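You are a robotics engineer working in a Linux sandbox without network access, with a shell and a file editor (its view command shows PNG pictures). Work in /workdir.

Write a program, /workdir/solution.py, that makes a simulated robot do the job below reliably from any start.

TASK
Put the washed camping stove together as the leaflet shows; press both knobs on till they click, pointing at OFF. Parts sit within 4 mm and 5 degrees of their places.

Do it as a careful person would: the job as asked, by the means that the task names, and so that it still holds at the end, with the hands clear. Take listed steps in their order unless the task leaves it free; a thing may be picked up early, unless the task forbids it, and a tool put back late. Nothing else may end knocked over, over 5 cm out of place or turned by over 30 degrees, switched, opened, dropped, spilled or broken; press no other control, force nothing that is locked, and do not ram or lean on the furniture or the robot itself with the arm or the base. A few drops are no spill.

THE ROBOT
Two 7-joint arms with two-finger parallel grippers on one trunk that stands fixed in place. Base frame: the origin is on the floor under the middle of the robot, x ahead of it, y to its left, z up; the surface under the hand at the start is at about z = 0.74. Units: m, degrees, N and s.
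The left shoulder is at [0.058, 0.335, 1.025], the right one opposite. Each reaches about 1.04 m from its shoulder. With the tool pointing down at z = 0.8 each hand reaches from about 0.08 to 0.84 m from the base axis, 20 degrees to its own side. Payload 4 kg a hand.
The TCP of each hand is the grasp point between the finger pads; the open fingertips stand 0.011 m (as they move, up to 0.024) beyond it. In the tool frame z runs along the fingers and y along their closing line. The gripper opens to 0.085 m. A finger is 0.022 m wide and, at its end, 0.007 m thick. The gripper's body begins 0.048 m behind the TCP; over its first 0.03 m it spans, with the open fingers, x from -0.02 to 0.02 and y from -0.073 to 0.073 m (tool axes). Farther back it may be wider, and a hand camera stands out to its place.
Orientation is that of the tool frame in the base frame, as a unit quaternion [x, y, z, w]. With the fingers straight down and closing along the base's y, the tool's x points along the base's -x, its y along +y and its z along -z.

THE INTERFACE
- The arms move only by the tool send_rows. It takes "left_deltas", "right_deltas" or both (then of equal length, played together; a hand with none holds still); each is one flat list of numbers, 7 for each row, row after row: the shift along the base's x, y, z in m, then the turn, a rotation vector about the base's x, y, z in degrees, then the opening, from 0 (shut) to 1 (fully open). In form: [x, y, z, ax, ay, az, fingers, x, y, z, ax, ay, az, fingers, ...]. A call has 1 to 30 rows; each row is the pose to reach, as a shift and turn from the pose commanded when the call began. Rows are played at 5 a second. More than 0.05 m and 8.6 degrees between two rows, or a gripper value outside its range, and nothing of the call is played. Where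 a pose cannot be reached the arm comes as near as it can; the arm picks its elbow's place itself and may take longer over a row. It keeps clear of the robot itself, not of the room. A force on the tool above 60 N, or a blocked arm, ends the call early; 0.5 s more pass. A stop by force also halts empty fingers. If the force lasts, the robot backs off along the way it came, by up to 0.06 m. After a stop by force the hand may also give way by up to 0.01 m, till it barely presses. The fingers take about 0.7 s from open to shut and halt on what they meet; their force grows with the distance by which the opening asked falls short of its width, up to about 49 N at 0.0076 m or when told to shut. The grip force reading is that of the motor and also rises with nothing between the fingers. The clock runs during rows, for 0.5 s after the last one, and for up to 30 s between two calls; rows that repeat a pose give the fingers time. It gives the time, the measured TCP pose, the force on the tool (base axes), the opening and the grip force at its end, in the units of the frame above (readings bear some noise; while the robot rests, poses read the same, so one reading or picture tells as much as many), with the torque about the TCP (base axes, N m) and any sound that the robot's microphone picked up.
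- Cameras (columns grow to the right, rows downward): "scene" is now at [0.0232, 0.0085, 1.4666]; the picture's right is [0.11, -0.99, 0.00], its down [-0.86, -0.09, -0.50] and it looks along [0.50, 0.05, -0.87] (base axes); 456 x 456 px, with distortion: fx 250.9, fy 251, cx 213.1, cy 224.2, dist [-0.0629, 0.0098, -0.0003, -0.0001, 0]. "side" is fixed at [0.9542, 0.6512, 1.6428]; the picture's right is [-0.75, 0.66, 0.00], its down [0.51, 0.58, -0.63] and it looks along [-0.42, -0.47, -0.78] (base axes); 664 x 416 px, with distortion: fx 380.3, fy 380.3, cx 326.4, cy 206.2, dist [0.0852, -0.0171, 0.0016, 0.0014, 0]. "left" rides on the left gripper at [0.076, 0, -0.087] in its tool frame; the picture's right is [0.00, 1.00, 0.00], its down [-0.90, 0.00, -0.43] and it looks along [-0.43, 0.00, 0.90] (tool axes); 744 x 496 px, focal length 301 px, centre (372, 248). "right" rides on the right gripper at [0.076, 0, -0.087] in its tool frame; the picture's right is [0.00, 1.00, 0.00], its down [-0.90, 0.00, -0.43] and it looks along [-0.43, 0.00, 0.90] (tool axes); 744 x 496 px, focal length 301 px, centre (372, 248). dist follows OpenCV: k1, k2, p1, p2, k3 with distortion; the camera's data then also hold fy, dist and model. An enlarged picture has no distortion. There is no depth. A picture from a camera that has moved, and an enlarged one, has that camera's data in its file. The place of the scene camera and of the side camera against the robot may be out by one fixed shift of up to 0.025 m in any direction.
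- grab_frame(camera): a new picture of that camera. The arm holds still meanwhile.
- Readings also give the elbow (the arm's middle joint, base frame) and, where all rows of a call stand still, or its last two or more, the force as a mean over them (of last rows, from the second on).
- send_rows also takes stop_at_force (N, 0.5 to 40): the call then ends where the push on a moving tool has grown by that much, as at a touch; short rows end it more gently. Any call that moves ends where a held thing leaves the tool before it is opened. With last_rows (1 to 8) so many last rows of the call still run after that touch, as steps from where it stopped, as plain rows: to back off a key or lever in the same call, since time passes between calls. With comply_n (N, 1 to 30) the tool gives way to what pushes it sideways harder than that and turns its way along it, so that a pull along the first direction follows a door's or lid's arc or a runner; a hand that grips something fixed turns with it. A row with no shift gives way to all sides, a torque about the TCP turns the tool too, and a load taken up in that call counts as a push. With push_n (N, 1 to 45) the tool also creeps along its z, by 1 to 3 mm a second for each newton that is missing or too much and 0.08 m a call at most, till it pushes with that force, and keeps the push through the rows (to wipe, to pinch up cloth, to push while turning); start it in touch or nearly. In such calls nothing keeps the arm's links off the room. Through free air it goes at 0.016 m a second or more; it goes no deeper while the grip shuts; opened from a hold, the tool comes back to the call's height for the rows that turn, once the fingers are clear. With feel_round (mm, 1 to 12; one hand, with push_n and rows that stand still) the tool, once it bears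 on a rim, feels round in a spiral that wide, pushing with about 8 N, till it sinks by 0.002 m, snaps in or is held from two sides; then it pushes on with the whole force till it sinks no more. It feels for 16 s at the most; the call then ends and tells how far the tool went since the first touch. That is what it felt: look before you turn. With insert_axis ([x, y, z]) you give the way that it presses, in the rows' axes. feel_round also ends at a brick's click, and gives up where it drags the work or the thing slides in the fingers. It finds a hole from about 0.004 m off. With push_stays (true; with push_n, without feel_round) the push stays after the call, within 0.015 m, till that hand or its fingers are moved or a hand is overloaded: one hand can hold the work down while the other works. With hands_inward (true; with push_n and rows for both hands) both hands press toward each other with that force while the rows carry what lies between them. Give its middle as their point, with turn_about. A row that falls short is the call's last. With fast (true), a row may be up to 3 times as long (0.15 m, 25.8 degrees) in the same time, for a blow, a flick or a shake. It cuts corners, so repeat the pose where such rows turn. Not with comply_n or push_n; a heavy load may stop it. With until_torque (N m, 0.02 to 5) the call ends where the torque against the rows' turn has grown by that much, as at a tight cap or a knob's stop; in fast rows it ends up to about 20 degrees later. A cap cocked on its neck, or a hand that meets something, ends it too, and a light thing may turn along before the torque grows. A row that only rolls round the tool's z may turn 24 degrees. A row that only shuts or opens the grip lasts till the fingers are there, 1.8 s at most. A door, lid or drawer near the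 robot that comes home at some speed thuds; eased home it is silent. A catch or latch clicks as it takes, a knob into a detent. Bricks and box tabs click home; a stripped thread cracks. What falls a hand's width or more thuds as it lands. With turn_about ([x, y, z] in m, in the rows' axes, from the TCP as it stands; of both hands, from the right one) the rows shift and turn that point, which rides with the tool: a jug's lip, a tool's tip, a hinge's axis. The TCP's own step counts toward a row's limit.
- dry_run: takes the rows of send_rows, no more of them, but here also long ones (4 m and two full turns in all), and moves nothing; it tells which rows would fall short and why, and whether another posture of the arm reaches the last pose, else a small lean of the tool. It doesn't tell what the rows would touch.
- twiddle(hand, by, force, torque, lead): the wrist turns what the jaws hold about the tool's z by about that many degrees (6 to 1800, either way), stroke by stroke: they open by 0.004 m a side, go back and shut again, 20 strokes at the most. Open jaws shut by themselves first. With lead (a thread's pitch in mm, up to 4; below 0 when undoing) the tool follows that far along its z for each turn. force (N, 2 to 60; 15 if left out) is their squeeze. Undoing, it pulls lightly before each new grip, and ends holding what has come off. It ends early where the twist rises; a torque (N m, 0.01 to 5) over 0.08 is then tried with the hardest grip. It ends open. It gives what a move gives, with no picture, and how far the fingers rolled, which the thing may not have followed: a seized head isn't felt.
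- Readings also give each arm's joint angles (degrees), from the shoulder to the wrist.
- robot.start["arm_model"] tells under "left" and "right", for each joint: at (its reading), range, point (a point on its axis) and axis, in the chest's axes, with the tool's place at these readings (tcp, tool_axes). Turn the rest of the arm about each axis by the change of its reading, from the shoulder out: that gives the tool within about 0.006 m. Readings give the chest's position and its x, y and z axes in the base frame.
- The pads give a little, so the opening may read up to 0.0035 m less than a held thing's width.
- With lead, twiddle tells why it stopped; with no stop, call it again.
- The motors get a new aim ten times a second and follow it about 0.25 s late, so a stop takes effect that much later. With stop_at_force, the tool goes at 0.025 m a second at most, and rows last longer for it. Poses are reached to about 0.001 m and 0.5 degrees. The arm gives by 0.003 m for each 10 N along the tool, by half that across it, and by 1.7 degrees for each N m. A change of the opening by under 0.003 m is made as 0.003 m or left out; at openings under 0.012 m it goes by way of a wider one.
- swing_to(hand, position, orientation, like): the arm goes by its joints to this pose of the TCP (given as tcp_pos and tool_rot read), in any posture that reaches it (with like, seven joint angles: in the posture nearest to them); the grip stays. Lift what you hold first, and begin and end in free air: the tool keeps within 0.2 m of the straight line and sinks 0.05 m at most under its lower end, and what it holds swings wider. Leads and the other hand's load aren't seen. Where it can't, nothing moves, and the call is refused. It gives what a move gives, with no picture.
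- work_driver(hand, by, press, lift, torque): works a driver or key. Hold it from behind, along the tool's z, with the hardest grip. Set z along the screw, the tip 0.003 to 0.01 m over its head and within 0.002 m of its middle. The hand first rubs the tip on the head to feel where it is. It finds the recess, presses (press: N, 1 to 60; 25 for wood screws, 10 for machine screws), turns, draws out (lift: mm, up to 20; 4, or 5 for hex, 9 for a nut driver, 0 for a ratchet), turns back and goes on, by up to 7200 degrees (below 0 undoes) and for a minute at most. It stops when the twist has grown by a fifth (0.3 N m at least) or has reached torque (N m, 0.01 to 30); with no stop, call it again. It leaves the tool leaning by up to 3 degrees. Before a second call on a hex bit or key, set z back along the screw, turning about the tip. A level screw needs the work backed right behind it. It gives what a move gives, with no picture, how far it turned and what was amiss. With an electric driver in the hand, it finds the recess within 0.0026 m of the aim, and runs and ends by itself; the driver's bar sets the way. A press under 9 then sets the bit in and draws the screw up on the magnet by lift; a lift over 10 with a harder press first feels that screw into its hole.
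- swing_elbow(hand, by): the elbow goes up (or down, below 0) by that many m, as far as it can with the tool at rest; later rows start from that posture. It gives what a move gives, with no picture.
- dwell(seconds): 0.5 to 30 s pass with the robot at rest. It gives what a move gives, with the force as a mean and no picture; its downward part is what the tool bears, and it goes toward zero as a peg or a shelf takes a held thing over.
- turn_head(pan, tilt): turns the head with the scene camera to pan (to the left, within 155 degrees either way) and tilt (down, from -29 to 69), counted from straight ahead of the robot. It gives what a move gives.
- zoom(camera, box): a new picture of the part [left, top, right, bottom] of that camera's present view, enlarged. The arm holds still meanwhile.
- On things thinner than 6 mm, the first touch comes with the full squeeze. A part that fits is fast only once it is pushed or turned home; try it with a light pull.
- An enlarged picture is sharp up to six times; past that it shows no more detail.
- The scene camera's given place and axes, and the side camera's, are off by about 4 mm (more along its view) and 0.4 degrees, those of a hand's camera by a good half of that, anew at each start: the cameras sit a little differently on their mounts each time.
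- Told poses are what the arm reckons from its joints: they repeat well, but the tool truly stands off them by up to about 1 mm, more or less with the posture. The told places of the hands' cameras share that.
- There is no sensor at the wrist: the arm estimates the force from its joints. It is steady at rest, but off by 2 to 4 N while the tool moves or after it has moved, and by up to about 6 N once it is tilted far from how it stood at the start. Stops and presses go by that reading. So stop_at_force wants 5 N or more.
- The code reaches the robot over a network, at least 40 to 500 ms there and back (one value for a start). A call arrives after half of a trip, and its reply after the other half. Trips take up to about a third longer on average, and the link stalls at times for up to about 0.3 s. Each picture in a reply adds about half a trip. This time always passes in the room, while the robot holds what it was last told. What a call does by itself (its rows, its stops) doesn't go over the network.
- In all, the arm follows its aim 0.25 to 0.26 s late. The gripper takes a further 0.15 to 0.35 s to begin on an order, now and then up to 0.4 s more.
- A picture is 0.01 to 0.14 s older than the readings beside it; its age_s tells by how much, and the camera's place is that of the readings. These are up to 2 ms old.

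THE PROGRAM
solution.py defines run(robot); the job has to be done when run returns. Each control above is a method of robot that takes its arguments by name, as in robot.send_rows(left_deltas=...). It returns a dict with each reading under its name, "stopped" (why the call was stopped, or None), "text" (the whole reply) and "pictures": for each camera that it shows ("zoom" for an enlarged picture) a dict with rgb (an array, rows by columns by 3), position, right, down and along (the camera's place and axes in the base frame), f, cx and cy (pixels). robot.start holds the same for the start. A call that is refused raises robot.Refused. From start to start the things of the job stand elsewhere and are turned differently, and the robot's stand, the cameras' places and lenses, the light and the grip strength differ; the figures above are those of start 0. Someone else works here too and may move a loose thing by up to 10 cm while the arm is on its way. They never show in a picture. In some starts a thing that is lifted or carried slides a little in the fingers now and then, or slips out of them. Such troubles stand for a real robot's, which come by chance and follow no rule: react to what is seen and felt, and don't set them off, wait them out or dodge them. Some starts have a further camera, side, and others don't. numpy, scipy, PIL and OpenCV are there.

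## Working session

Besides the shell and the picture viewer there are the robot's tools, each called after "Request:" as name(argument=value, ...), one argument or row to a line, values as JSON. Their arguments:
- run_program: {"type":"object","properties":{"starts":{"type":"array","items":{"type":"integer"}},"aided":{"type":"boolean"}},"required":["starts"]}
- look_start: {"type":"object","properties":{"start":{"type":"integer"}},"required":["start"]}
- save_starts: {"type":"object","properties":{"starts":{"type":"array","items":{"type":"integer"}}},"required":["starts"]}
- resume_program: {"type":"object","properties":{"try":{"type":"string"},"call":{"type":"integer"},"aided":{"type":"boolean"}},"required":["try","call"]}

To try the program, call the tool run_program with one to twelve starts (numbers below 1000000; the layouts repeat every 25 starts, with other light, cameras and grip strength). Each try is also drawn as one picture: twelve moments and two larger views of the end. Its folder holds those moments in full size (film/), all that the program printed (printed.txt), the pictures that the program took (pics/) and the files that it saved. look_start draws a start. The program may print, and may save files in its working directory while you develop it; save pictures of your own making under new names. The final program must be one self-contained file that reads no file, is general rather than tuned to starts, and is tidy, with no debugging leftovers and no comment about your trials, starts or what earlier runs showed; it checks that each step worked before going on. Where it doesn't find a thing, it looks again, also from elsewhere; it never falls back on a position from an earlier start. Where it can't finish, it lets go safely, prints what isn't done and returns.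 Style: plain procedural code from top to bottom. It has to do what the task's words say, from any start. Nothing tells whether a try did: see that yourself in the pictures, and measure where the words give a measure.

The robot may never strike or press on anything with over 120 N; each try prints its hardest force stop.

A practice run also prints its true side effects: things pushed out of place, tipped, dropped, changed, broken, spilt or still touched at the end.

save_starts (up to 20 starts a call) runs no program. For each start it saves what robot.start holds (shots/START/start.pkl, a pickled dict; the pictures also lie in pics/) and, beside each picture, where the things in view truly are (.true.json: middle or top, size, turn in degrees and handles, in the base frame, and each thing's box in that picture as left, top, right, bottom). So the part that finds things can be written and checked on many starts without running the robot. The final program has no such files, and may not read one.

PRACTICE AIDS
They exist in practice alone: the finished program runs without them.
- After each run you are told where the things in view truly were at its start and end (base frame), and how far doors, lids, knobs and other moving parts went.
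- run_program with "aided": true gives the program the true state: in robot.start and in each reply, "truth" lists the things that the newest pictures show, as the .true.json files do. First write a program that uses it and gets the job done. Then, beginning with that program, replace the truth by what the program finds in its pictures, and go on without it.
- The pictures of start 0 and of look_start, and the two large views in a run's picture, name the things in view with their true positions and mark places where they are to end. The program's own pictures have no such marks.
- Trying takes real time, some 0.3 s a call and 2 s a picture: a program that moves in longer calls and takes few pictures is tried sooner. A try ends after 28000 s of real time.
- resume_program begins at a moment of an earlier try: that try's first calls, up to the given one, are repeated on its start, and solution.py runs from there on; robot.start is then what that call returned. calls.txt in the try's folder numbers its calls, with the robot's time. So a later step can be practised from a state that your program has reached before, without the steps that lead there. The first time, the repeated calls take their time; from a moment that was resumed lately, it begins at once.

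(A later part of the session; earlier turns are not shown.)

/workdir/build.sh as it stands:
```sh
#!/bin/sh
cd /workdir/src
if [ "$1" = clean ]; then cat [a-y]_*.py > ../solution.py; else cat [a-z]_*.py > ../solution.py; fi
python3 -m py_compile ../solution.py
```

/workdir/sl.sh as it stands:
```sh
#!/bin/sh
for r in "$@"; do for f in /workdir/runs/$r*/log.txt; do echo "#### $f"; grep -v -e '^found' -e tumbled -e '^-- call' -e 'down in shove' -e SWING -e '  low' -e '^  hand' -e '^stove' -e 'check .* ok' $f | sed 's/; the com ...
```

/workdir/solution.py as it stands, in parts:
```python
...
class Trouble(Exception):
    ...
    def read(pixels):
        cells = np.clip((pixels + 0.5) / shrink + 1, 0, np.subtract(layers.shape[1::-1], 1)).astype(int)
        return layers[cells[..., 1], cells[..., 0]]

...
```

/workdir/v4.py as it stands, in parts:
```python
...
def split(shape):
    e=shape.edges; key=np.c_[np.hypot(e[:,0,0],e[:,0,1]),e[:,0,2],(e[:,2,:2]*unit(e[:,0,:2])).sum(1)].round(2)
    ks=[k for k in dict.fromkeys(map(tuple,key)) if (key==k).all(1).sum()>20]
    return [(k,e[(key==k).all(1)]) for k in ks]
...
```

```bash
cd /workdir && ./sl.sh 064 065 066 067 | grep -v -e '^  seat' -e SNAP -e 'down in put_on_seat' -e JOINTS -e 'heard' -e 'STOPPED stopped in row 3' | cut -c1-150; diff -r src src_v37
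```

```text
#### /workdir/runs/064_start208/log.txt
== wind shield (left) t=524 ('left', 'lean 5', 'cost 0.9') 
DROP wind shield (left) [-61. 211.  80.]
The wind shield (left): the held thing left the tool
  confirm #005 q0.94 stray [-77. 259. -58.] err [-0.7  0.1  1.1] yaw 0.0 tilt 45.1/49
  shoved shut fingertips () [[-42.0, -0.0]] 0
  confirm #010 q0.84 stray [-104.  282.  -56.] err [-1.  -0.8  0.5] yaw 45.2 tilt 90.0/90
== overhang from [619. 288. 742.] top -90 (13.6, ([463., 349., 742.]), -160)
  shoved shut fingertips (14,) [[0.0, 20.0], [-100.0, 20.0], [-100.0, 61.0]] 0
  confirm #015 q0.89 stray [-203.  342.  -56.] err [-0.8 -0.4  0.5] yaw 45.0 tilt 90.0/90
== overhang from [519. 349. 742.] top -90 (13.1, ([463., 349., 742.]), -160)
  shoved spread fingertips (14,) [[-14.0, 0.0], [-10.0, 10.0], [0.0, 0.0]] -75
  confirm #020 q0.82 stray [-168.  317.  -56.] err [-1.7  0.2  0.5] yaw 46.3 tilt 90.0/90
== overhang from [514. 352. 742.] top -161 (9.6, ([463., 349., 742.]), -89)
  shoved spread fingertips (14,) [[-14.0, 0.0], [-10.0, 10.0], [0.0, 0.0]] -75
  confirm #025 q0.78 stray [-187.  272.  -56.] err [-0.7 -0.8  0.5] yaw 42.2 tilt 90.0/90
== overhang from [511. 356. 742.] top 125 (0.2, ([463., 349., 742.]), 0)
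  shoved shut fingertips (14,) [[0.0, 0.0], [-49.0, 0.0], [-49.0, -7.0]] 0
  confirm #030 q0.84 stray [-236.  267.  -56.] err [-1.9 -0.5  0.5] yaw -58.2 tilt 90.0/90
== wind shield (left) t=782 ('left', 'lean 0', 'cost 0.1') TILT 90 goal 0
  check wind_shield #034 q0.76 BAD [ 6.6  0.2 -0.8 -2.3  0.2  2.4] err [ -1.5   1.  -13.4] yaw 2.6 tilt 2.3/10
The wind shield (left): it does not sit right
  confirm #039 q0.84 stray [  5. 183.  12.] err [-1.  -2.3 -0.9] yaw 0.8 tilt 10.7/10
== wind shield (left) t=865 ('left', 'lean 0', 'cost 0.0') TILT 11 goal 0
== wind shield (right) t=894 ('right', 'lean 10', 'cost 1.7') 
== wind shield (right) t=907 ('right', 'lean 10', 'cost 1.7') 
DROP wind shield (right) [ -55. -277.  110.]
The wind shield (right): the held thing left the tool
  confirm #053 q0.91 stray [ -37. -321.  -56.] err [ 0.7 -0.6  0.5] yaw 9.1 tilt 90.0/90
== overhang from [ 684. -230.  742.] top 93 (11.0, ([463., 349., 742.]), 0)
  shoved shut fingertips (14,) [[0.0, 0.0], [-221.0, 0.0], [-221.0, 450.0]] 0
  confirm #058 q0.85 stray [-259.  131.  -56.] err [-1.4  0.2  0.5] yaw 83.5 tilt 90.0/90
== overhang from [461. 222. 742.] top 94 (8.0, ([463., 349., 742.]), 0)
  shoved shut fingertips (14,) [[0.0, 0.0], [2.0, 0.0], [2.0, 127.0]] 0
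  confirm #063 q0.88 stray [-257.  257.  -56.] err [-0.6 -0.9  0.5] yaw 83.6 tilt 90.0/90
== wind shield (right) t=1047 ('left', 'lean 30', 'cost 7.1') TILT 90 goal 0
The stove is put together.
END t=1125 cpu=111
#### /workdir/runs/065_start209/log.txt
== wind shield (left) t=514 ('left', 'lean 5', 'cost 0.7') 
DROP wind shield (left) [-52. 427.  81.]
The wind shield (left): the held thing left the tool
== wind shield (left) t=540 ('left', 'lean 5', 'cost 0.7') 
== wind shield (right) t=567 ('right', 'lean 15', 'cost 2.1') 
DROP wind shield (right) [  47. -446.   93.]
The wind shield (right): the held thing left the tool
== wind shield (right) t=595 ('right', 'lean 15', 'cost 2.1') 
The stove is put together.
END t=635 cpu=5
#### /workdir/runs/066_start210/log.txt
== wind shield (left) t=451 ('left', 'lean 10', 'cost 1.3') 
DROP wind shield (left) [-65. 230.  80.]
The wind shield (left): the held thing left the tool
  confirm #005 q0.87 stray [-65. 281. -56.] err [-1.1  0.6  0.5] yaw 45.3 tilt 90.0/90
== overhang from [659. 189. 742.] top -90 (12.9, ([ 463., -290.,  742.]), 0)
  shoved shut fingertips (14,) [[0.0, 20.0], [-195.0, 20.0], [-195.0, -450.0]] 0
  confirm #010 q0.88 stray [-260. -172.  -56.] err [-0.4  0.1  0.5] yaw 49.4 tilt 90.0/90
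== wind shield (left) t=542 ('right', 'lean 35', 'cost 10.8') TILT 90 goal 0
== wind shield (right) t=599 ('right', 'lean 10', 'cost 1.3') 
DROP wind shield (right) [ -64. -253.  110.]
The wind shield (right): the held thing left the tool
  confirm #023 q0.88 stray [ -44. -289.  -56.] err [2.5 0.7 0.5] yaw 0.5 tilt 90.0/90
== overhang from [ 680. -296.  742.] top 88 (13.6, ([ 463., -350.,  742.]), 162)
  shoved shut fingertips (14,) [[0.0, -20.0], [-161.0, -20.0], [-161.0, -214.0]] 0
  confirm #028 q0.90 stray [-209. -506.  -56.] err [0.2 1.  0.5] yaw -0.3 tilt 90.0/90
== overhang from [ 516. -513.  742.] top 88 (13.6, ([ 463., -470.,  742.]), 162)
  shoved spread fingertips (14,) [[-14.0, 0.0], [-10.0, 10.0], [0.0, 0.0]] 75
  confirm #033 q0.88 stray [-167. -470.  -56.] err [0.3 1.1 0.5] yaw -0.2 tilt 90.0/90
== overhang from [ 516. -507.  742.] top 162 (9.9, ([ 463., -470.,  742.]), 88)
  shoved spread fingertips (14,) [[-14.0, 0.0], [-10.0, 10.0], [0.0, 0.0]] 75
  confirm #038 q0.88 stray [-185. -415.  -56.] err [1.1 0.7 0.5] yaw -25.1 tilt 90.0/90
== overhang from [ 514. -500.  742.] top -124 (0.4, ([ 463., -470.,  742.]), 0)
  shoved shut fingertips (14,) [[0.0, 0.0], [-51.0, 0.0], [-51.0, 31.0]] 0
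  confirm #043 q0.91 stray [-234. -388.  -56.] err [ 1.1 -0.8  0.5] yaw 62.1 tilt 90.0/90
== wind shield (right) t=807 ('right', 'lean 0', 'cost 0.2') TILT 90 goal 0
The stove is put together.
END t=891 cpu=82
#### /workdir/runs/067_start211/log.txt
== wind shield (left) t=450 ('left', 'lean 10', 'cost 1.3') 
DROP wind shield (left) [-30. 375.  79.]
The wind shield (left): the held thing left the tool
  confirm #005 q0.91 stray [-24. 379. -56.] err [0.  1.  0.5] yaw 45.7 tilt 90.0/90
== overhang from [699. 336. 742.] top -88 (17.6, ([463., 420., 742.]), -22)
  shoved shut fingertips (14,) [[0.0, 0.0], [-181.0, 0.0], [-181.0, 4.0]] 0
  confirm #010 q0.84 stray [-204.  382.  -56.] err [-0.2 -0.1  0.5] yaw 44.6 tilt 90.0/90
== overhang from [519. 339. 742.] top -88 (17.6, ([463., 420., 742.]), -22)
  shoved spread fingertips (14,) [[-14.0, 0.0], [-10.0, 10.0], [0.0, 0.0]] -23
  confirm #015 q0.87 stray [-192.  386.  -56.] err [0.1 0.8 0.5] yaw 1.3 tilt 90.0/90
== overhang from [515. 345. 742.] top -110 (13.5, ([463., 420., 742.]), 0)
  shoved shut fingertips (14,) [[0.0, 0.0], [-53.0, 0.0], [-53.0, 75.0]] 0
  confirm #020 q0.87 stray [-245.  458.  -56.] err [ 0.3 -0.8  0.5] yaw 61.4 tilt 90.0/90
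== wind shield (left) t=604 ('left', 'lean 10', 'cost 16.1') TILT 90 goal 0
== wind shield (right) t=648 ('right', 'lean 25', 'cost 4.2') 
DROP wind shield (right) [ -69. -271.  110.]
The wind shield (right): the held thing left the tool
  confirm #028 q0.91 stray [ -40. -326.  -56.] err [-0.8 -1.   0.5] yaw -0.9 tilt 90.0/90
== overhang from [ 683. -284.  742.] top 90 (18.5, ([ 463., -420.,  742.]), 20)
  shoved shut fingertips (14,) [[0.0, -40.0], [-125.0, -40.0], [-125.0, -56.0]] 0
  confirm #033 q0.84 stray [-163. -381.  -56.] err [-0.  -1.5  0.5] yaw 0.1 tilt 90.0/90
== overhang from [ 560. -339.  742.] top 90 (18.2, ([ 463., -420.,  742.]), 20)
  shoved spread fingertips (14,) [[-14.0, 0.0], [-10.0, 10.0], [0.0, 0.0]] 21
  confirm #038 q0.89 stray [-150. -374.  -56.] err [ 0.1 -0.6  0.5] yaw 0.4 tilt 90.0/90
== overhang from [ 558. -335.  742.] top 110 (14.5, ([ 463., -420.,  742.]), 0)
  shoved shut fingertips (14,) [[0.0, -80.0], [-96.0, -80.0], [-96.0, -86.0]] 0
  confirm #043 q0.91 stray [-245. -458.  -56.] err [0.5 0.2 0.5] yaw -88.3 tilt 90.0/90
== wind shield (right) t=805 ('right', 'lean 10', 'cost 14.6') TILT 90 goal 0
The stove is put together.
END t=874 cpu=95
diff -r src/g_job.py src_v37/g_job.py
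12,16d11
< def check_hold(way):
<     if not holds(way.hand, way.part.kind):
<         raise Trouble("it is not in the fingers")
< 
< 
66c61,62
<     check_hold(way)
---
>     if not holds(way.hand, kind):
>         raise Trouble("it is not in the fingers")
109d104
<         check_hold(way)
```

```bash
cd /workdir && ./build.sh clean && awk 'length>120' solution.py; cp solution.py solution_v38.py; rm -rf src_v38; cp -r src src_v38; python3 - <<'E'
import ast,re,collections
s=open('/workdir/solution.py').read(); t=ast.parse(s)
names=[n.name for n in t.body if isinstance(n,(ast.FunctionDef,ast.ClassDef))]
for n in t.body:
    if isinstance(n,ast.Assign):
        for x in ast.walk(n.targets[0]):
            if isinstance(x,ast.Name): names.append(x.id)
print('unused',[n for n in names if len(re.findall(r'\b'+n+r'\b',s))<2])
for f in [n for n in t.body if isinstance(n,ast.FunctionDef)]:
    st={x.id for x in ast.walk(f) if isinstance(x,ast.Name) and isinstance(x.ctx,ast.Store)}|{a.arg for a in f.args.args}
    ld={x.id for x in ast.walk(f) if isinstance(x,ast.Name) and isinstance(x.ctx,ast.Load)}
    if st-ld-{'_'}: print(f.name,st-ld)
print(re.findall(r'open\(|truth|pickle',s))
E
grep -n '#' solution.py | grep -v -- '-----' | cut -c1-150
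```

```text
unused []
[]
28:# What is known of the robot, the stove and the parts; filled by set_up.
357:# Pressing on a lying shield is planned like carrying a part of no size.
535:    # After a push the arm's aim lies lower than the hand, so the first try may end short.
826:    # A shield may be out of its stand, and a pan support's ring runs together with the stove's rim.
931:    # The wrist keeps away from the trunk, and the forearm does not go round it.
933:    # The elbow stands out opposite to where the tool points; beyond the table's ends it could meet a wall.
1373:    # The cap has the play of all that is under it, the body only its own.
1406:    # The force reading of a leaning tool may stop it in free air.
1465:    # Spread fingertips that leave the shield may be taken for a slip, which ends the first rise early.
1476:        # It follows the turn only while it slides, so the fingertips go round in small circles.
1563:            # What lies over it has to come off again.
```

Request:
run_program(
  starts=[760,761,762,763,764,765,766,767,768,769,770,771],
)

```text
start 760: the program ran to its end; ended at 578 s after 361 calls; force stops 0; side effects: none; picture: runs/068_start760/film.png
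truly, at the start (base frame, m): drip ring middle [0.589, 0.245, 0.747], turned -97.0 degrees; large burner body middle [0.523, 0.367, 0.75], turned -73.0 degrees; large flame ring middle [0.505, 0.07, 0.748], turned -126.0 degrees; large burner cap middle [0.573, 0.488, 0.747], turned -59.0 degrees; pan support middle [0.795, 0.27, 0.768], turned 175.0 degrees; wind shield middle [0.705, 0.375, 0.786], turned -90.0 degrees; drip ring middle [0.504, -0.371, 0.747], turned -92.0 degrees; small burner body middle [0.625, -0.541, 0.75], turned 16.0 degrees; small flame ring middle [0.547, -0.18, 0.748], turned -29.0 degrees; small burner cap middle [0.549, -0.6, 0.747], turned -6.0 degrees; pan support middle [0.923, -0.357, 0.768], turned 167.0 degrees; wind shield middle [0.677, -0.429, 0.786], turned -111.0 degrees; stove knob middle [0.531, -0.034, 0.75], turned 106.0 degrees; stove knob middle [0.503, -0.104, 0.75], turned 43.0 degrees; camping stove middle [0.707, -0.05, 0.781], turned -90.0 degrees; shield stand middle [0.705, 0.375, 0.755], turned -90.0 degrees
truly, at the end (base frame, m): drip ring middle [0.724, 0.045, 0.805], turned -148.0 degrees; large burner body middle [0.724, 0.044, 0.813], turned -94.0 degrees; large flame ring middle [0.725, 0.044, 0.825], turned -115.0 degrees; large burner cap middle [0.725, 0.044, 0.835], turned -99.0 degrees; pan support middle [0.725, 0.044, 0.826], turned 90.0 degrees; wind shield middle [0.715, 0.136, 0.84], turned -90.0 degrees; drip ring middle [0.724, -0.144, 0.805], turned -62.0 degrees; small burner body middle [0.725, -0.145, 0.813], turned 57.0 degrees; small flame ring middle [0.725, -0.145, 0.825], turned -28.0 degrees; small burner cap middle [0.725, -0.144, 0.835], turned 47.0 degrees; pan support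 middle [0.726, -0.144, 0.826], turned 180.0 degrees; wind shield middle [0.713, -0.236, 0.84], turned -90.0 degrees; stove knob middle [0.62, -0.018, 0.811], turned -90.0 degrees; stove knob middle [0.62, -0.082, 0.811], turned -90.0 degrees
The pan support (right): stopped in row 5 (right hand): the held thing left the tool; the commanded pose is now the measured one
The stove is put together.

start 761: the program ran to its end; ended at 518 s after 323 calls; force stops 0; side effects: none; picture: runs/068_start761/film.png
truly, at the start (base frame, m): drip ring middle [0.548, 0.323, 0.747], turned 75.0 degrees; large burner body middle [0.515, 0.19, 0.75], turned -90.0 degrees; large flame ring middle [0.524, 0.112, 0.748], turned -96.0 degrees; large burner cap middle [0.552, 0.481, 0.747], turned -12.0 degrees; pan support middle [0.745, 0.3, 0.768], turned -110.0 degrees; wind shield middle [0.714, 0.461, 0.786], turned -75.0 degrees; drip ring middle [0.605, -0.309, 0.747], turned -89.0 degrees; small burner body middle [0.48, -0.247, 0.75], turned -96.0 degrees; small flame ring middle [0.526, -0.14, 0.748], turned -28.0 degrees; small burner cap middle [0.564, -0.443, 0.747], turned -99.0 degrees; pan support middle [0.747, -0.32, 0.768], turned 91.0 degrees; wind shield middle [0.811, -0.458, 0.786], turned -87.0 degrees; stove knob middle [0.493, 0.034, 0.75], turned -23.0 degrees; stove knob middle [0.526, -0.074, 0.75], turned 25.0 degrees; shield stand middle [0.714, 0.461, 0.755], turned -75.0 degrees; camping stove middle [0.707, 0.0, 0.781], turned -90.0 degrees
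truly, at the end (base frame, m): drip ring middle [0.724, 0.094, 0.805], turned 26.0 degrees; large burner body middle [0.725, 0.095, 0.813], turned -80.0 degrees; large flame ring middle [0.725, 0.095, 0.825], turned -87.0 degrees; large burner cap middle [0.725, 0.094, 0.835], turned -53.0 degrees; pan support middle [0.726, 0.094, 0.826], turned 180.0 degrees; wind shield middle [0.714, 0.186, 0.84], turned -90.0 degrees; drip ring middle [0.725, -0.094, 0.805], turned -60.0 degrees; small burner body middle [0.724, -0.095, 0.813], turned -86.0 degrees; small flame ring middle [0.725, -0.094, 0.825], turned -49.0 degrees; small burner cap middle [0.725, -0.094, 0.835], turned -69.0 degrees; pan support middle [0.725, -0.094, 0.826], turned 180.0 degrees; wind shield middle [0.714, -0.186, 0.84], turned -90.0 degrees; stove knob middle [0.62, 0.032, 0.811], turned -90.0 degrees; stove knob middle [0.62, -0.032, 0.811], turned -89.0 degrees
The stove is put together.

start 762: the program ran to its end; ended at 654 s after 368 calls; force stops 0; side effects: none; picture: runs/068_start762/film.png
truly, at the start (base frame, m): drip ring middle [0.531, 0.355, 0.747], turned -95.0 degrees; large burner body middle [0.412, 0.317, 0.75], turned -47.0 degrees; large flame ring middle [0.495, -0.115, 0.748], turned 176.0 degrees; large burner cap middle [0.529, 0.562, 0.747], turned -180.0 degrees; pan support middle [0.695, 0.35, 0.768], turned -110.0 degrees; wind shield middle [0.701, 0.474, 0.786], turned -91.0 degrees; drip ring middle [0.494, -0.243, 0.747], turned -163.0 degrees; small burner body middle [0.448, 0.039, 0.75], turned -103.0 degrees; small flame ring middle [0.416, -0.104, 0.748], turned -86.0 degrees; small burner cap middle [0.58, -0.41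, 0.747], turned -98.0 degrees; pan support middle [0.695, -0.25, 0.768], turned -70.0 degrees; wind shield middle [0.711, -0.401, 0.786], turned -89.0 degrees; stove knob middle [0.455, 0.19, 0.75], turned -147.0 degrees; stove knob middle [0.439, 0.119, 0.75], turned 162.0 degrees; camping stove middle [0.658, 0.05, 0.781], turned -90.0 degrees; shield stand middle [0.701, 0.474, 0.755], turned -91.0 degrees
truly, at the end (base frame, m): drip ring middle [0.675, 0.144, 0.805], turned -115.0 degrees; large burner body middle [0.674, 0.144, 0.813], turned -66.0 degrees; large flame ring middle [0.675, 0.144, 0.825], turned 166.0 degrees; large burner cap middle [0.676, 0.144, 0.835], turned 130.0 degrees; pan support middle [0.675, 0.143, 0.826], turned 179.0 degrees; wind shield middle [0.665, 0.237, 0.841], turned -90.0 degrees; drip ring middle [0.674, -0.044, 0.805], turned -142.0 degrees; small burner body middle [0.674, -0.045, 0.813], turned -133.0 degrees; small flame ring middle [0.674, -0.044, 0.825], turned -106.0 degrees; small burner cap middle [0.674, -0.044, 0.835], turned -64.0 degrees; pan support middle [0.675, -0.045, 0.826], turned 0.0 degrees; wind shield middle [0.665, -0.136, 0.84], turned -90.0 degrees; stove knob middle [0.57, 0.082, 0.811], turned -90.0 degrees; stove knob middle [0.57, 0.018, 0.811], turned -91.0 degrees
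The stove is put together.

start 763: the program ran to its end; ended at 507 s after 330 calls; force stops 0; side effects: none; picture: runs/068_start763/film.png
truly, at the start (base frame, m): drip ring middle [0.542, 0.494, 0.747], turned -79.0 degrees; large burner body middle [0.447, 0.36, 0.75], turned -48.0 degrees; large flame ring middle [0.518, 0.253, 0.748], turned -118.0 degrees; large burner cap middle [0.613, 0.628, 0.747], turned 39.0 degrees; pan support middle [0.74, 0.403, 0.768], turned 177.0 degrees; wind shield middle [0.738, 0.519, 0.786], turned -84.0 degrees; drip ring middle [0.553, -0.2, 0.747], turned -96.0 degrees; small burner body middle [0.558, -0.305, 0.75], turned -59.0 degrees; small flame ring middle [0.543, 0.01, 0.748], turned -71.0 degrees; small burner cap middle [0.507, -0.095, 0.747], turned 105.0 degrees; pan support middle [0.779, -0.202, 0.768], turned 168.0 degrees; wind shield middle [0.69, -0.34, 0.786], turned -79.0 degrees; stove knob middle [0.513, 0.169, 0.75], turned -127.0 degrees; stove knob middle [0.543, 0.076, 0.75], turned -27.0 degrees; shield stand middle [0.738, 0.519, 0.755], turned -84.0 degrees
truly, at the end (base frame, m): drip ring middle [0.724, 0.194, 0.805], turned -118.0 degrees; large burner body middle [0.724, 0.195, 0.813], turned -57.0 degrees; large flame ring middle [0.725, 0.196, 0.825], turned -117.0 degrees; large burner cap middle [0.725, 0.195, 0.835], turned -1.0 degrees; pan support middle [0.724, 0.194, 0.826], turned 90.0 degrees; wind shield middle [0.715, 0.285, 0.84], turned -90.0 degrees; drip ring middle [0.724, 0.005, 0.805], turned -36.0 degrees; small burner body middle [0.724, 0.004, 0.813], turned -30.0 degrees; small flame ring middle [0.724, 0.005, 0.825], turned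 -72.0 degrees; small burner cap middle [0.724, 0.005, 0.835], turned 105.0 degrees; pan support middle [0.724, 0.006, 0.826], turned 180.0 degrees; wind shield middle [0.714, -0.086, 0.84], turned -90.0 degrees; stove knob middle [0.62, 0.132, 0.811], turned -90.0 degrees; stove knob middle [0.62, 0.068, 0.811], turned -90.0 degrees
The stove is put together.

start 764: the program ran to its end; ended at 489 s after 326 calls; force stops 0; side effects: none; picture: runs/068_start764/film.png
truly, at the start (base frame, m): drip ring middle [0.513, 0.2, 0.747], turned -91.0 degrees; large burner body middle [0.513, 0.075, 0.75], turned -80.0 degrees; large flame ring middle [0.518, -0.27, 0.748], turned 91.0 degrees; large burner cap middle [0.566, 0.332, 0.747], turned 11.0 degrees; pan support middle [0.745, 0.2, 0.768], turned -110.0 degrees; wind shield middle [0.821, 0.332, 0.786], turned -82.0 degrees; drip ring middle [0.58, -0.395, 0.747], turned -90.0 degrees; small burner body middle [0.464, -0.16, 0.75], turned -86.0 degrees; small flame ring middle [0.488, -0.397, 0.748], turned 91.0 degrees; small burner cap middle [0.536, -0.506, 0.747], turned 144.0 degrees; pan support middle [0.731, -0.414, 0.768], turned 101.0 degrees; wind shield middle [0.667, -0.534, 0.786], turned -92.0 degrees; stove knob middle [0.471, 0.002, 0.75], turned 171.0 degrees; stove knob middle [0.525, -0.143, 0.75], turned 146.0 degrees; shield stand middle [0.667, -0.534, 0.755], turned -92.0 degrees; camping stove middle [0.707, -0.1, 0.781], turned -90.0 degrees
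truly, at the end (base frame, m): drip ring middle [0.724, -0.005, 0.805], turned -61.0 degrees; large burner body middle [0.725, -0.005, 0.813], turned -79.0 degrees; large flame ring middle [0.725, -0.005, 0.825], turned 111.0 degrees; large burner cap middle [0.725, -0.005, 0.835], turned -19.0 degrees; pan support middle [0.726, -0.005, 0.826], turned -180.0 degrees; wind shield middle [0.714, 0.086, 0.84], turned -90.0 degrees; drip ring middle [0.725, -0.194, 0.805], turned -71.0 degrees; small burner body middle [0.724, -0.195, 0.813], turned -96.0 degrees; small flame ring middle [0.725, -0.195, 0.825], turned 111.0 degrees; small burner cap middle [0.725, -0.194, 0.835], turned 175.0 degrees; pan support middle [0.725, -0.194, 0.826], turned -180.0 degrees; wind shield middle [0.715, -0.286, 0.84], turned -90.0 degrees; stove knob middle [0.62, -0.068, 0.811], turned -90.0 degrees; stove knob middle [0.62, -0.132, 0.811], turned -91.0 degrees; shield stand middle [0.667, -0.534, 0.755], turned -92.0 degrees
The stove is put together.

start 765: the program ran to its end; ended at 670 s after 392 calls; force stops 0; side effects: none; picture: runs/068_start765/film.png
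truly, at the start (base frame, m): drip ring middle [0.725, 0.412, 0.747], turned 180.0 degrees; large burner body middle [0.553, 0.345, 0.75], turned -105.0 degrees; large flame ring middle [0.521, 0.234, 0.748], turned -151.0 degrees; large burner cap middle [0.522, 0.585, 0.747], turned 64.0 degrees; pan support middle [0.963, 0.395, 0.768], turned -20.0 degrees; wind shield middle [0.666, 0.544, 0.786], turned -80.0 degrees; drip ring middle [0.546, -0.192, 0.747], turned -79.0 degrees; small burner body middle [0.529, -0.306, 0.75], turned -7.0 degrees; small flame ring middle [0.522, -0.047, 0.748], turned 108.0 degrees; small burner cap middle [0.673, -0.429, 0.747], turned 77.0 degrees; pan support middle [0.745, -0.2, 0.768], turned -70.0 degrees; wind shield middle [0.747, -0.356, 0.786], turned -93.0 degrees; stove knob middle [0.542, 0.133, 0.75], turned -39.0 degrees; stove knob middle [0.529, 0.057, 0.75], turned -56.0 degrees; camping stove middle [0.708, 0.1, 0.781], turned -90.0 degrees; shield stand middle [0.747, -0.356, 0.755], turned -93.0 degrees
truly, at the end (base frame, m): drip ring middle [0.724, 0.195, 0.805], turned -169.0 degrees; large burner body middle [0.724, 0.194, 0.813], turned -115.0 degrees; large flame ring middle [0.724, 0.195, 0.825], turned -151.0 degrees; large burner cap middle [0.724, 0.195, 0.835], turned 24.0 degrees; pan support middle [0.724, 0.193, 0.826], turned -90.0 degrees; wind shield middle [0.713, 0.287, 0.841], turned -90.0 degrees; drip ring middle [0.724, 0.004, 0.805], turned -108.0 degrees; small burner body middle [0.724, 0.005, 0.813], turned 22.0 degrees; small flame ring middle [0.725, 0.006, 0.825], turned 107.0 degrees; small burner cap middle [0.724, 0.006, 0.835], turned -168.0 degrees; pan support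 middle [0.724, 0.006, 0.826], turned 0.0 degrees; wind shield middle [0.715, -0.086, 0.84], turned -90.0 degrees; stove knob middle [0.62, 0.132, 0.811], turned -90.0 degrees; stove knob middle [0.62, 0.068, 0.811], turned -90.0 degrees; shield stand middle [0.666, 0.544, 0.755], turned -80.0 degrees
The small flame ring (right): stopped in row 6 (right hand): the held thing left the tool; the commanded pose is now the measured one
The small burner cap (right): stopped in row 6 (right hand): the held thing left the tool; the commanded pose is now the measured one
The stove is put together.

start 766: the program ran to its end; ended at 493 s after 318 calls; force stops 0; side effects: none; picture: runs/068_start766/film.png
truly, at the start (base frame, m): drip ring middle [0.545, 0.33, 0.747], turned -75.0 degrees; large burner body middle [0.415, 0.392, 0.75], turned 114.0 degrees; large flame ring middle [0.471, 0.181, 0.748], turned -96.0 degrees; large burner cap middle [0.806, 0.54, 0.747], turned 16.0 degrees; pan support middle [0.793, 0.354, 0.768], turned -107.0 degrees; wind shield middle [0.668, 0.475, 0.786], turned -91.0 degrees; drip ring middle [0.466, -0.27, 0.747], turned 82.0 degrees; small burner body middle [0.502, -0.169, 0.75], turned -174.0 degrees; small flame ring middle [0.467, -0.07, 0.748], turned 111.0 degrees; small burner cap middle [0.531, -0.391, 0.747], turned -111.0 degrees; pan support middle [0.695, -0.25, 0.768], turned -70.0 degrees; wind shield middle [0.756, -0.409, 0.786], turned -112.0 degrees; stove knob middle [0.44, 0.094, 0.75], turned 22.0 degrees; stove knob middle [0.489, 0.004, 0.75], turned -53.0 degrees; camping stove middle [0.658, 0.05, 0.781], turned -90.0 degrees; shield stand middle [0.668, 0.475, 0.755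], turned -91.0 degrees
truly, at the end (base frame, m): drip ring middle [0.675, 0.145, 0.805], turned -86.0 degrees; large burner body middle [0.674, 0.145, 0.813], turned 84.0 degrees; large flame ring middle [0.675, 0.145, 0.825], turned -96.0 degrees; large burner cap middle [0.675, 0.144, 0.835], turned -24.0 degrees; pan support middle [0.675, 0.144, 0.826], turned 180.0 degrees; wind shield middle [0.664, 0.236, 0.84], turned -90.0 degrees; drip ring middle [0.674, -0.045, 0.805], turned 110.0 degrees; small burner body middle [0.674, -0.045, 0.813], turned -174.0 degrees; small flame ring middle [0.674, -0.045, 0.825], turned 100.0 degrees; small burner cap middle [0.675, -0.044, 0.835], turned -81.0 degrees; pan support middle [0.676, -0.044, 0.826], turned 0.0 degrees; wind shield middle [0.664, -0.136, 0.84], turned -90.0 degrees; stove knob middle [0.57, 0.082, 0.811], turned -90.0 degrees; stove knob middle [0.57, 0.018, 0.811], turned -90.0 degrees
The stove is put together.

start 767: the program ran to its end; ended at 845 s after 518 calls; force stops 0; side effects: none; picture: runs/068_start767/film.png
truly, at the start (base frame, m): drip ring middle [0.647, 0.334, 0.747], turned -93.0 degrees; large burner body middle [0.501, 0.233, 0.75], turned -76.0 degrees; large flame ring middle [0.538, 0.145, 0.748], turned -12.0 degrees; large burner cap middle [0.496, 0.481, 0.747], turned -98.0 degrees; pan support middle [0.874, 0.369, 0.768], turned 174.0 degrees; wind shield middle [0.632, 0.498, 0.786], turned -117.0 degrees; drip ring middle [0.58, -0.245, 0.747], turned -90.0 degrees; small burner body middle [0.544, -0.345, 0.75], turned -47.0 degrees; small flame ring middle [0.52, -0.139, 0.748], turned -80.0 degrees; small burner cap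 middle [0.847, -0.475, 0.747], turned -179.0 degrees; pan support middle [0.745, -0.25, 0.768], turned -70.0 degrees; wind shield middle [0.732, -0.377, 0.786], turned -90.0 degrees; stove knob middle [0.508, 0.067, 0.75], turned 53.0 degrees; stove knob middle [0.526, -0.02, 0.75], turned 89.0 degrees; shield stand middle [0.632, 0.498, 0.755], turned -117.0 degrees; camping stove middle [0.708, 0.05, 0.781], turned -90.0 degrees
truly, at the end (base frame, m): drip ring middle [0.725, 0.145, 0.805], turned -73.0 degrees; large burner body middle [0.725, 0.145, 0.813], turned -86.0 degrees; large flame ring middle [0.725, 0.145, 0.825], turned -12.0 degrees; large burner cap middle [0.726, 0.145, 0.835], turned -142.0 degrees; pan support middle [0.724, 0.144, 0.826], turned 90.0 degrees; wind shield middle [0.715, 0.236, 0.84], turned -90.0 degrees; drip ring middle [0.724, -0.044, 0.805], turned -37.0 degrees; small burner body middle [0.724, -0.045, 0.813], turned -1.0 degrees; small flame ring middle [0.725, -0.044, 0.825], turned -81.0 degrees; small burner cap middle [0.725, -0.044, 0.835], turned -149.0 degrees; pan support middle [0.725, -0.044, 0.826], turned 0.0 degrees; wind shield middle [0.713, -0.136, 0.84], turned -90.0 degrees; stove knob middle [0.62, 0.082, 0.811], turned -90.0 degrees; stove knob middle [0.62, 0.018, 0.811], turned -90.0 degrees; shield stand middle [0.632, 0.498, 0.755], turned -118.0 degrees
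The small burner body (right): stopped in row 6 (right hand): the held thing left the tool; the commanded pose is now the measured one
The small burner body (right): the fingers missed it
The stove is put together.

start 768: the program ran to its end; ended at 525 s after 352 calls; force stops 0; side effects: none; picture: runs/068_start768/film.png
truly, at the start (base frame, m): drip ring middle [0.498, 0.406, 0.747], turned -117.0 degrees; large burner body middle [0.507, 0.219, 0.75], turned -91.0 degrees; large flame ring middle [0.547, 0.145, 0.748], turned -88.0 degrees; large burner cap middle [0.601, 0.557, 0.747], turned 76.0 degrees; pan support middle [0.681, 0.347, 0.768], turned -175.0 degrees; wind shield middle [0.719, 0.472, 0.786], turned -88.0 degrees; drip ring middle [0.599, -0.243, 0.747], turned -87.0 degrees; small burner body middle [0.527, -0.374, 0.75], turned -14.0 degrees; small flame ring middle [0.463, -0.165, 0.748], turned 89.0 degrees; small burner cap middle [0.657, -0.454, 0.747], turned 150.0 degrees; pan support middle [0.778, -0.241, 0.768], turned -82.0 degrees; wind shield middle [0.686, -0.367, 0.786], turned -93.0 degrees; stove knob middle [0.542, -0.016, 0.75], turned -115.0 degrees; stove knob middle [0.537, -0.145, 0.75], turned -150.0 degrees; camping stove middle [0.708, 0.05, 0.781], turned -90.0 degrees
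truly, at the end (base frame, m): drip ring middle [0.725, 0.145, 0.805], turned -157.0 degrees; large burner body middle [0.725, 0.145, 0.813], turned -78.0 degrees; large flame ring middle [0.725, 0.145, 0.825], turned -96.0 degrees; large burner cap middle [0.726, 0.144, 0.835], turned 36.0 degrees; pan support middle [0.725, 0.144, 0.826], turned 178.0 degrees; wind shield middle [0.715, 0.236, 0.84], turned -90.0 degrees; drip ring middle [0.725, -0.045, 0.805], turned -37.0 degrees; small burner body middle [0.724, -0.045, 0.813], turned 16.0 degrees; small flame ring middle [0.724, -0.045, 0.825], turned 89.0 degrees; small burner cap middle [0.725, -0.044, 0.835], turned -180.0 degrees; pan support middle [0.725, -0.044, 0.826], turned 0.0 degrees; wind shield middle [0.714, -0.136, 0.84], turned -90.0 degrees; stove knob middle [0.62, 0.082, 0.811], turned -90.0 degrees; stove knob middle [0.62, 0.018, 0.811], turned -90.0 degrees
The stove is put together.

start 769: the program ran to its end; ended at 654 s after 365 calls; force stops 0; side effects: none; picture: runs/068_start769/film.png
truly, at the start (base frame, m): drip ring middle [0.614, 0.36, 0.747], turned -88.0 degrees; large burner body middle [0.57, 0.242, 0.75], turned -91.0 degrees; large flame ring middle [0.585, 0.166, 0.748], turned -88.0 degrees; large burner cap middle [0.556, 0.503, 0.747], turned -151.0 degrees; pan support middle [0.795, 0.353, 0.768], turned -107.0 degrees; wind shield middle [0.706, 0.518, 0.786], turned -87.0 degrees; drip ring middle [0.625, -0.254, 0.747], turned -89.0 degrees; small burner body middle [0.521, -0.286, 0.75], turned 158.0 degrees; small flame ring middle [0.591, -0.072, 0.748], turned 57.0 degrees; small burner cap middle [0.525, -0.38, 0.747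], turned 176.0 degrees; pan support middle [0.795, -0.25, 0.768], turned -70.0 degrees; wind shield middle [0.673, -0.394, 0.786], turned -104.0 degrees; stove knob middle [0.55, 0.001, 0.75], turned -107.0 degrees; stove knob middle [0.535, 0.063, 0.75], turned 171.0 degrees
truly, at the end (base frame, m): drip ring middle [0.774, 0.144, 0.805], turned -148.0 degrees; large burner body middle [0.775, 0.145, 0.813], turned -70.0 degrees; large flame ring middle [0.775, 0.145, 0.825], turned -78.0 degrees; large burner cap middle [0.775, 0.144, 0.835], turned -179.0 degrees; pan support middle [0.775, 0.145, 0.826], turned -180.0 degrees; wind shield middle [0.765, 0.236, 0.84], turned -90.0 degrees; drip ring middle [0.774, -0.045, 0.805], turned -9.0 degrees; small burner body middle [0.775, -0.045, 0.813], turned 168.0 degrees; small flame ring middle [0.776, -0.045, 0.825], turned 46.0 degrees; small burner cap middle [0.776, -0.044, 0.835], turned -153.0 degrees; pan support middle [0.776, -0.045, 0.826], turned 0.0 degrees; wind shield middle [0.765, -0.136, 0.84], turned -90.0 degrees; stove knob middle [0.67, 0.018, 0.811], turned -90.0 degrees; stove knob middle [0.67, 0.082, 0.811], turned -89.0 degrees
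The stove is put together.

start 770: the program ran to its end; ended at 533 s after 345 calls; force stops 0; side effects: none; picture: runs/068_start770/film.png
truly, at the start (base frame, m): drip ring middle [0.639, 0.313, 0.747], turned -114.0 degrees; large burner body middle [0.453, 0.325, 0.75], turned 118.0 degrees; large flame ring middle [0.516, 0.149, 0.748], turned 142.0 degrees; large burner cap middle [0.548, 0.445, 0.747], turned -124.0 degrees; pan support middle [0.855, 0.297, 0.768], turned -104.0 degrees; wind shield middle [0.703, 0.469, 0.786], turned -106.0 degrees; drip ring middle [0.55, -0.388, 0.747], turned -99.0 degrees; small burner body middle [0.549, -0.218, 0.75], turned -152.0 degrees; small flame ring middle [0.55, -0.142, 0.748], turned -22.0 degrees; small burner cap middle [0.662, -0.495, 0.747], turned -126.0 degrees; pan support middle [0.745, -0.3, 0.768], turned -70.0 degrees; wind shield middle [0.804, -0.462, 0.786], turned -90.0 degrees; stove knob middle [0.485, -0.09, 0.75], turned -155.0 degrees; stove knob middle [0.546, 0.003, 0.75], turned 123.0 degrees; camping stove middle [0.707, 0.0, 0.781], turned -90.0 degrees
truly, at the end (base frame, m): drip ring middle [0.725, 0.095, 0.805], turned -143.0 degrees; large burner body middle [0.724, 0.095, 0.813], turned 98.0 degrees; large flame ring middle [0.724, 0.095, 0.825], turned 144.0 degrees; large burner cap middle [0.724, 0.094, 0.835], turned -154.0 degrees; pan support middle [0.725, 0.095, 0.826], turned -180.0 degrees; wind shield middle [0.714, 0.186, 0.84], turned -90.0 degrees; drip ring middle [0.725, -0.095, 0.805], turned -55.0 degrees; small burner body middle [0.724, -0.095, 0.813], turned -143.0 degrees; small flame ring middle [0.724, -0.095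, 0.825], turned -23.0 degrees; small burner cap middle [0.724, -0.094, 0.835], turned -86.0 degrees; pan support middle [0.724, -0.095, 0.826], turned 0.0 degrees; wind shield middle [0.713, -0.186, 0.84], turned -90.0 degrees; stove knob middle [0.62, -0.032, 0.811], turned -90.0 degrees; stove knob middle [0.62, 0.032, 0.811], turned -90.0 degrees
The wind shield (right): stopped in row 5 (right hand): the held thing left the tool; the commanded pose is now the measured one
The stove is put together.

start 771: the program ran to its end; ended at 615 s after 344 calls; force stops 0; side effects: none; picture: runs/068_start771/film.png
truly, at the start (base frame, m): drip ring middle [0.485, 0.274, 0.747], turned -93.0 degrees; large burner body middle [0.53, 0.455, 0.75], turned -178.0 degrees; large flame ring middle [0.478, 0.096, 0.748], turned 59.0 degrees; large burner cap middle [0.803, 0.422, 0.747], turned 108.0 degrees; pan support middle [0.691, 0.259, 0.768], turned -95.0 degrees; wind shield middle [0.649, 0.372, 0.786], turned -93.0 degrees; drip ring middle [0.528, -0.39, 0.747], turned -86.0 degrees; small burner body middle [0.437, -0.196, 0.75], turned 178.0 degrees; small flame ring middle [0.434, -0.266, 0.748], turned 91.0 degrees; small burner cap middle [0.545, -0.545, 0.747], turned 36.0 degrees; pan support middle [0.695, -0.35, 0.768], turned -70.0 degrees; wind shield middle [0.716, -0.512, 0.786], turned -108.0 degrees; stove knob middle [0.451, 0.012, 0.75], turned -120.0 degrees; stove knob middle [0.494, -0.128, 0.75], turned -125.0 degrees; shield stand middle [0.649, 0.372, 0.755], turned -93.0 degrees; camping stove middle [0.657, -0.05, 0.781], turned -90.0 degrees
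truly, at the end (base frame, m): drip ring middle [0.674, 0.044, 0.805], turned -123.0 degrees; large burner body middle [0.674, 0.044, 0.813], turned 151.0 degrees; large flame ring middle [0.674, 0.044, 0.825], turned 69.0 degrees; large burner cap middle [0.674, 0.044, 0.835], turned 78.0 degrees; pan support middle [0.674, 0.044, 0.826], turned -90.0 degrees; wind shield middle [0.665, 0.136, 0.84], turned -90.0 degrees; drip ring middle [0.674, -0.144, 0.805], turned -66.0 degrees; small burner body middle [0.674, -0.145, 0.813], turned 168.0 degrees; small flame ring middle [0.674, -0.145, 0.825], turned 116.0 degrees; small burner cap middle [0.674, -0.144, 0.835], turned 76.0 degrees; pan support middle [0.674, -0.145, 0.826], turned 0.0 degrees; wind shield middle [0.664, -0.236, 0.84], turned -90.0 degrees; stove knob middle [0.57, -0.018, 0.811], turned -90.0 degrees; stove knob middle [0.57, -0.082, 0.811], turned -90.0 degrees
The small flame ring (right): it is not where it was
The stove is put together.
```

```bash
cd /workdir && grep -n -e dwell -e swing runs/068_start767/calls.txt; ls runs/068_start767/pics | grep png | sed -n 24,75p | tr '\n' ' '
```

```text
83:83 125.8 s dwell
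193:193 337.0 s swing_to
058_zoom.png 059_zoom.png 066_zoom.png 072_zoom.png 079_zoom.png 080_zoom.png 089_zoom.png 095_zoom.png 106_right.png 108_right.png 110_right.png 113_right.png 114_zoom.png 131_right.png 134_right.png 136_right.png 138_right.png 139_zoom.png 158_right.png 160_right.png 162_right.png 165_right.png 166_zoom.png 168_right.png 169_zoom.png 183_right.png 185_right.png 187_right.png 190_right.png 191_zoom.png 201_right.png 203_right.png 205_right.png 207_right.png 208_zoom.png 231_right.png 233_right.png 235_right.png 237_right.png 238_zoom.png 255_right.png 257_right.png 260_right.png 262_right.png 263_zoom.png 266_zoom.png 271_zoom.png 272_zoom.png 278_zoom.png 283_zoom.png 290_zoom.png 291_zoom.png 
```

View /workdir/runs/068_start767/film.png

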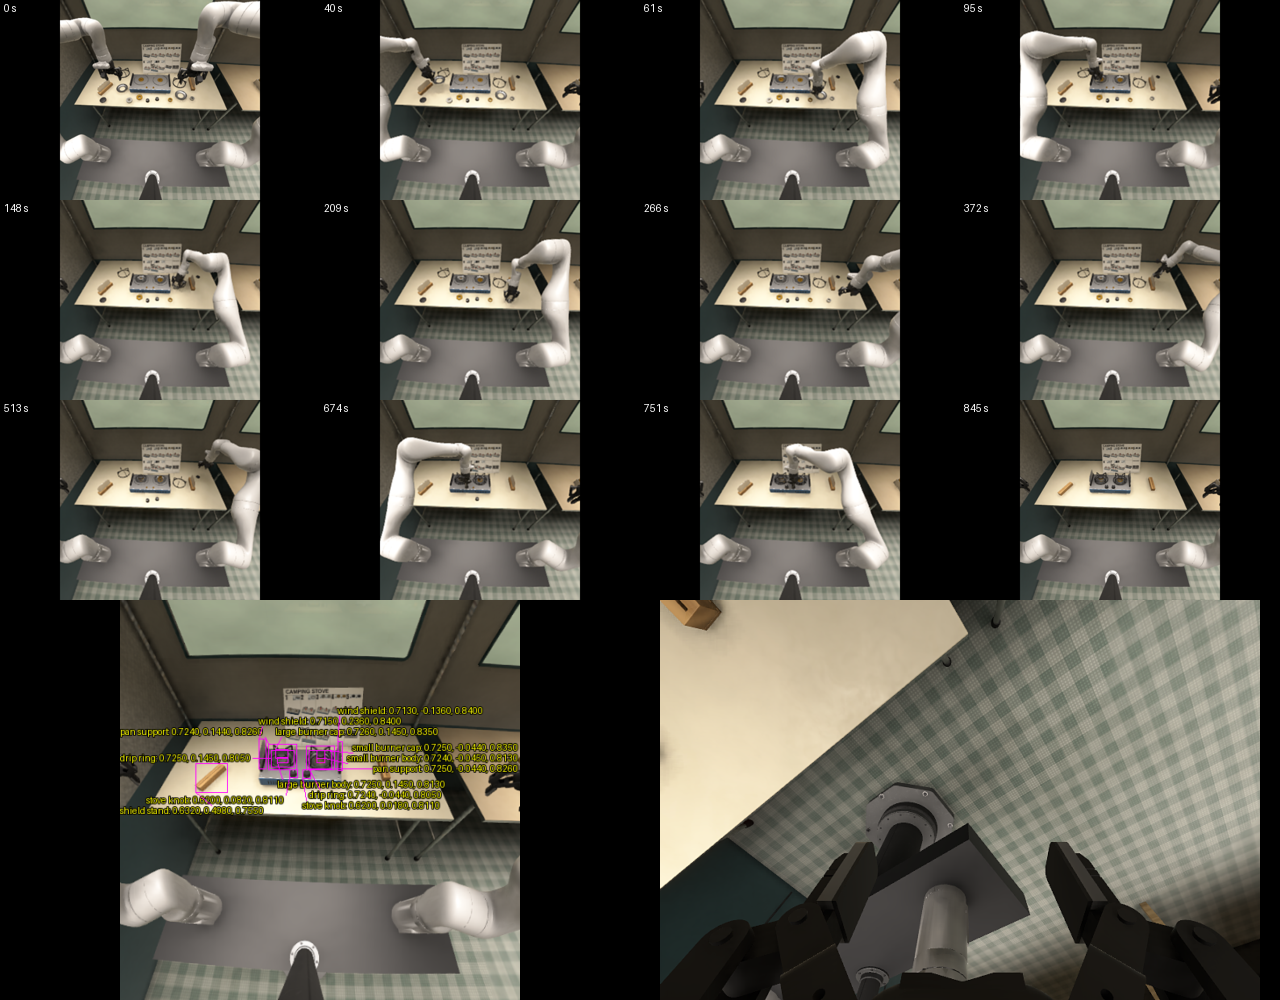

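```bash
cd /workdir && python3 - <<'E'
import cv2,numpy as np
names='095_zoom 114_zoom 139_zoom 166_zoom 169_zoom 191_zoom 208_zoom 238_zoom 263_zoom'.split()
ims=[cv2.resize(cv2.imread(f'runs/068_start767/pics/{n}.png'),(420,280)) for n in names]
for im,n in zip(ims,names): cv2.putText(im,n,(5,20),0,0.6,(0,0,255),2)
cv2.imwrite('m.png',np.vstack([np.hstack(ims[i:i+3]) for i in range(0,9,3)]))
E
```

```text
(no output)
```

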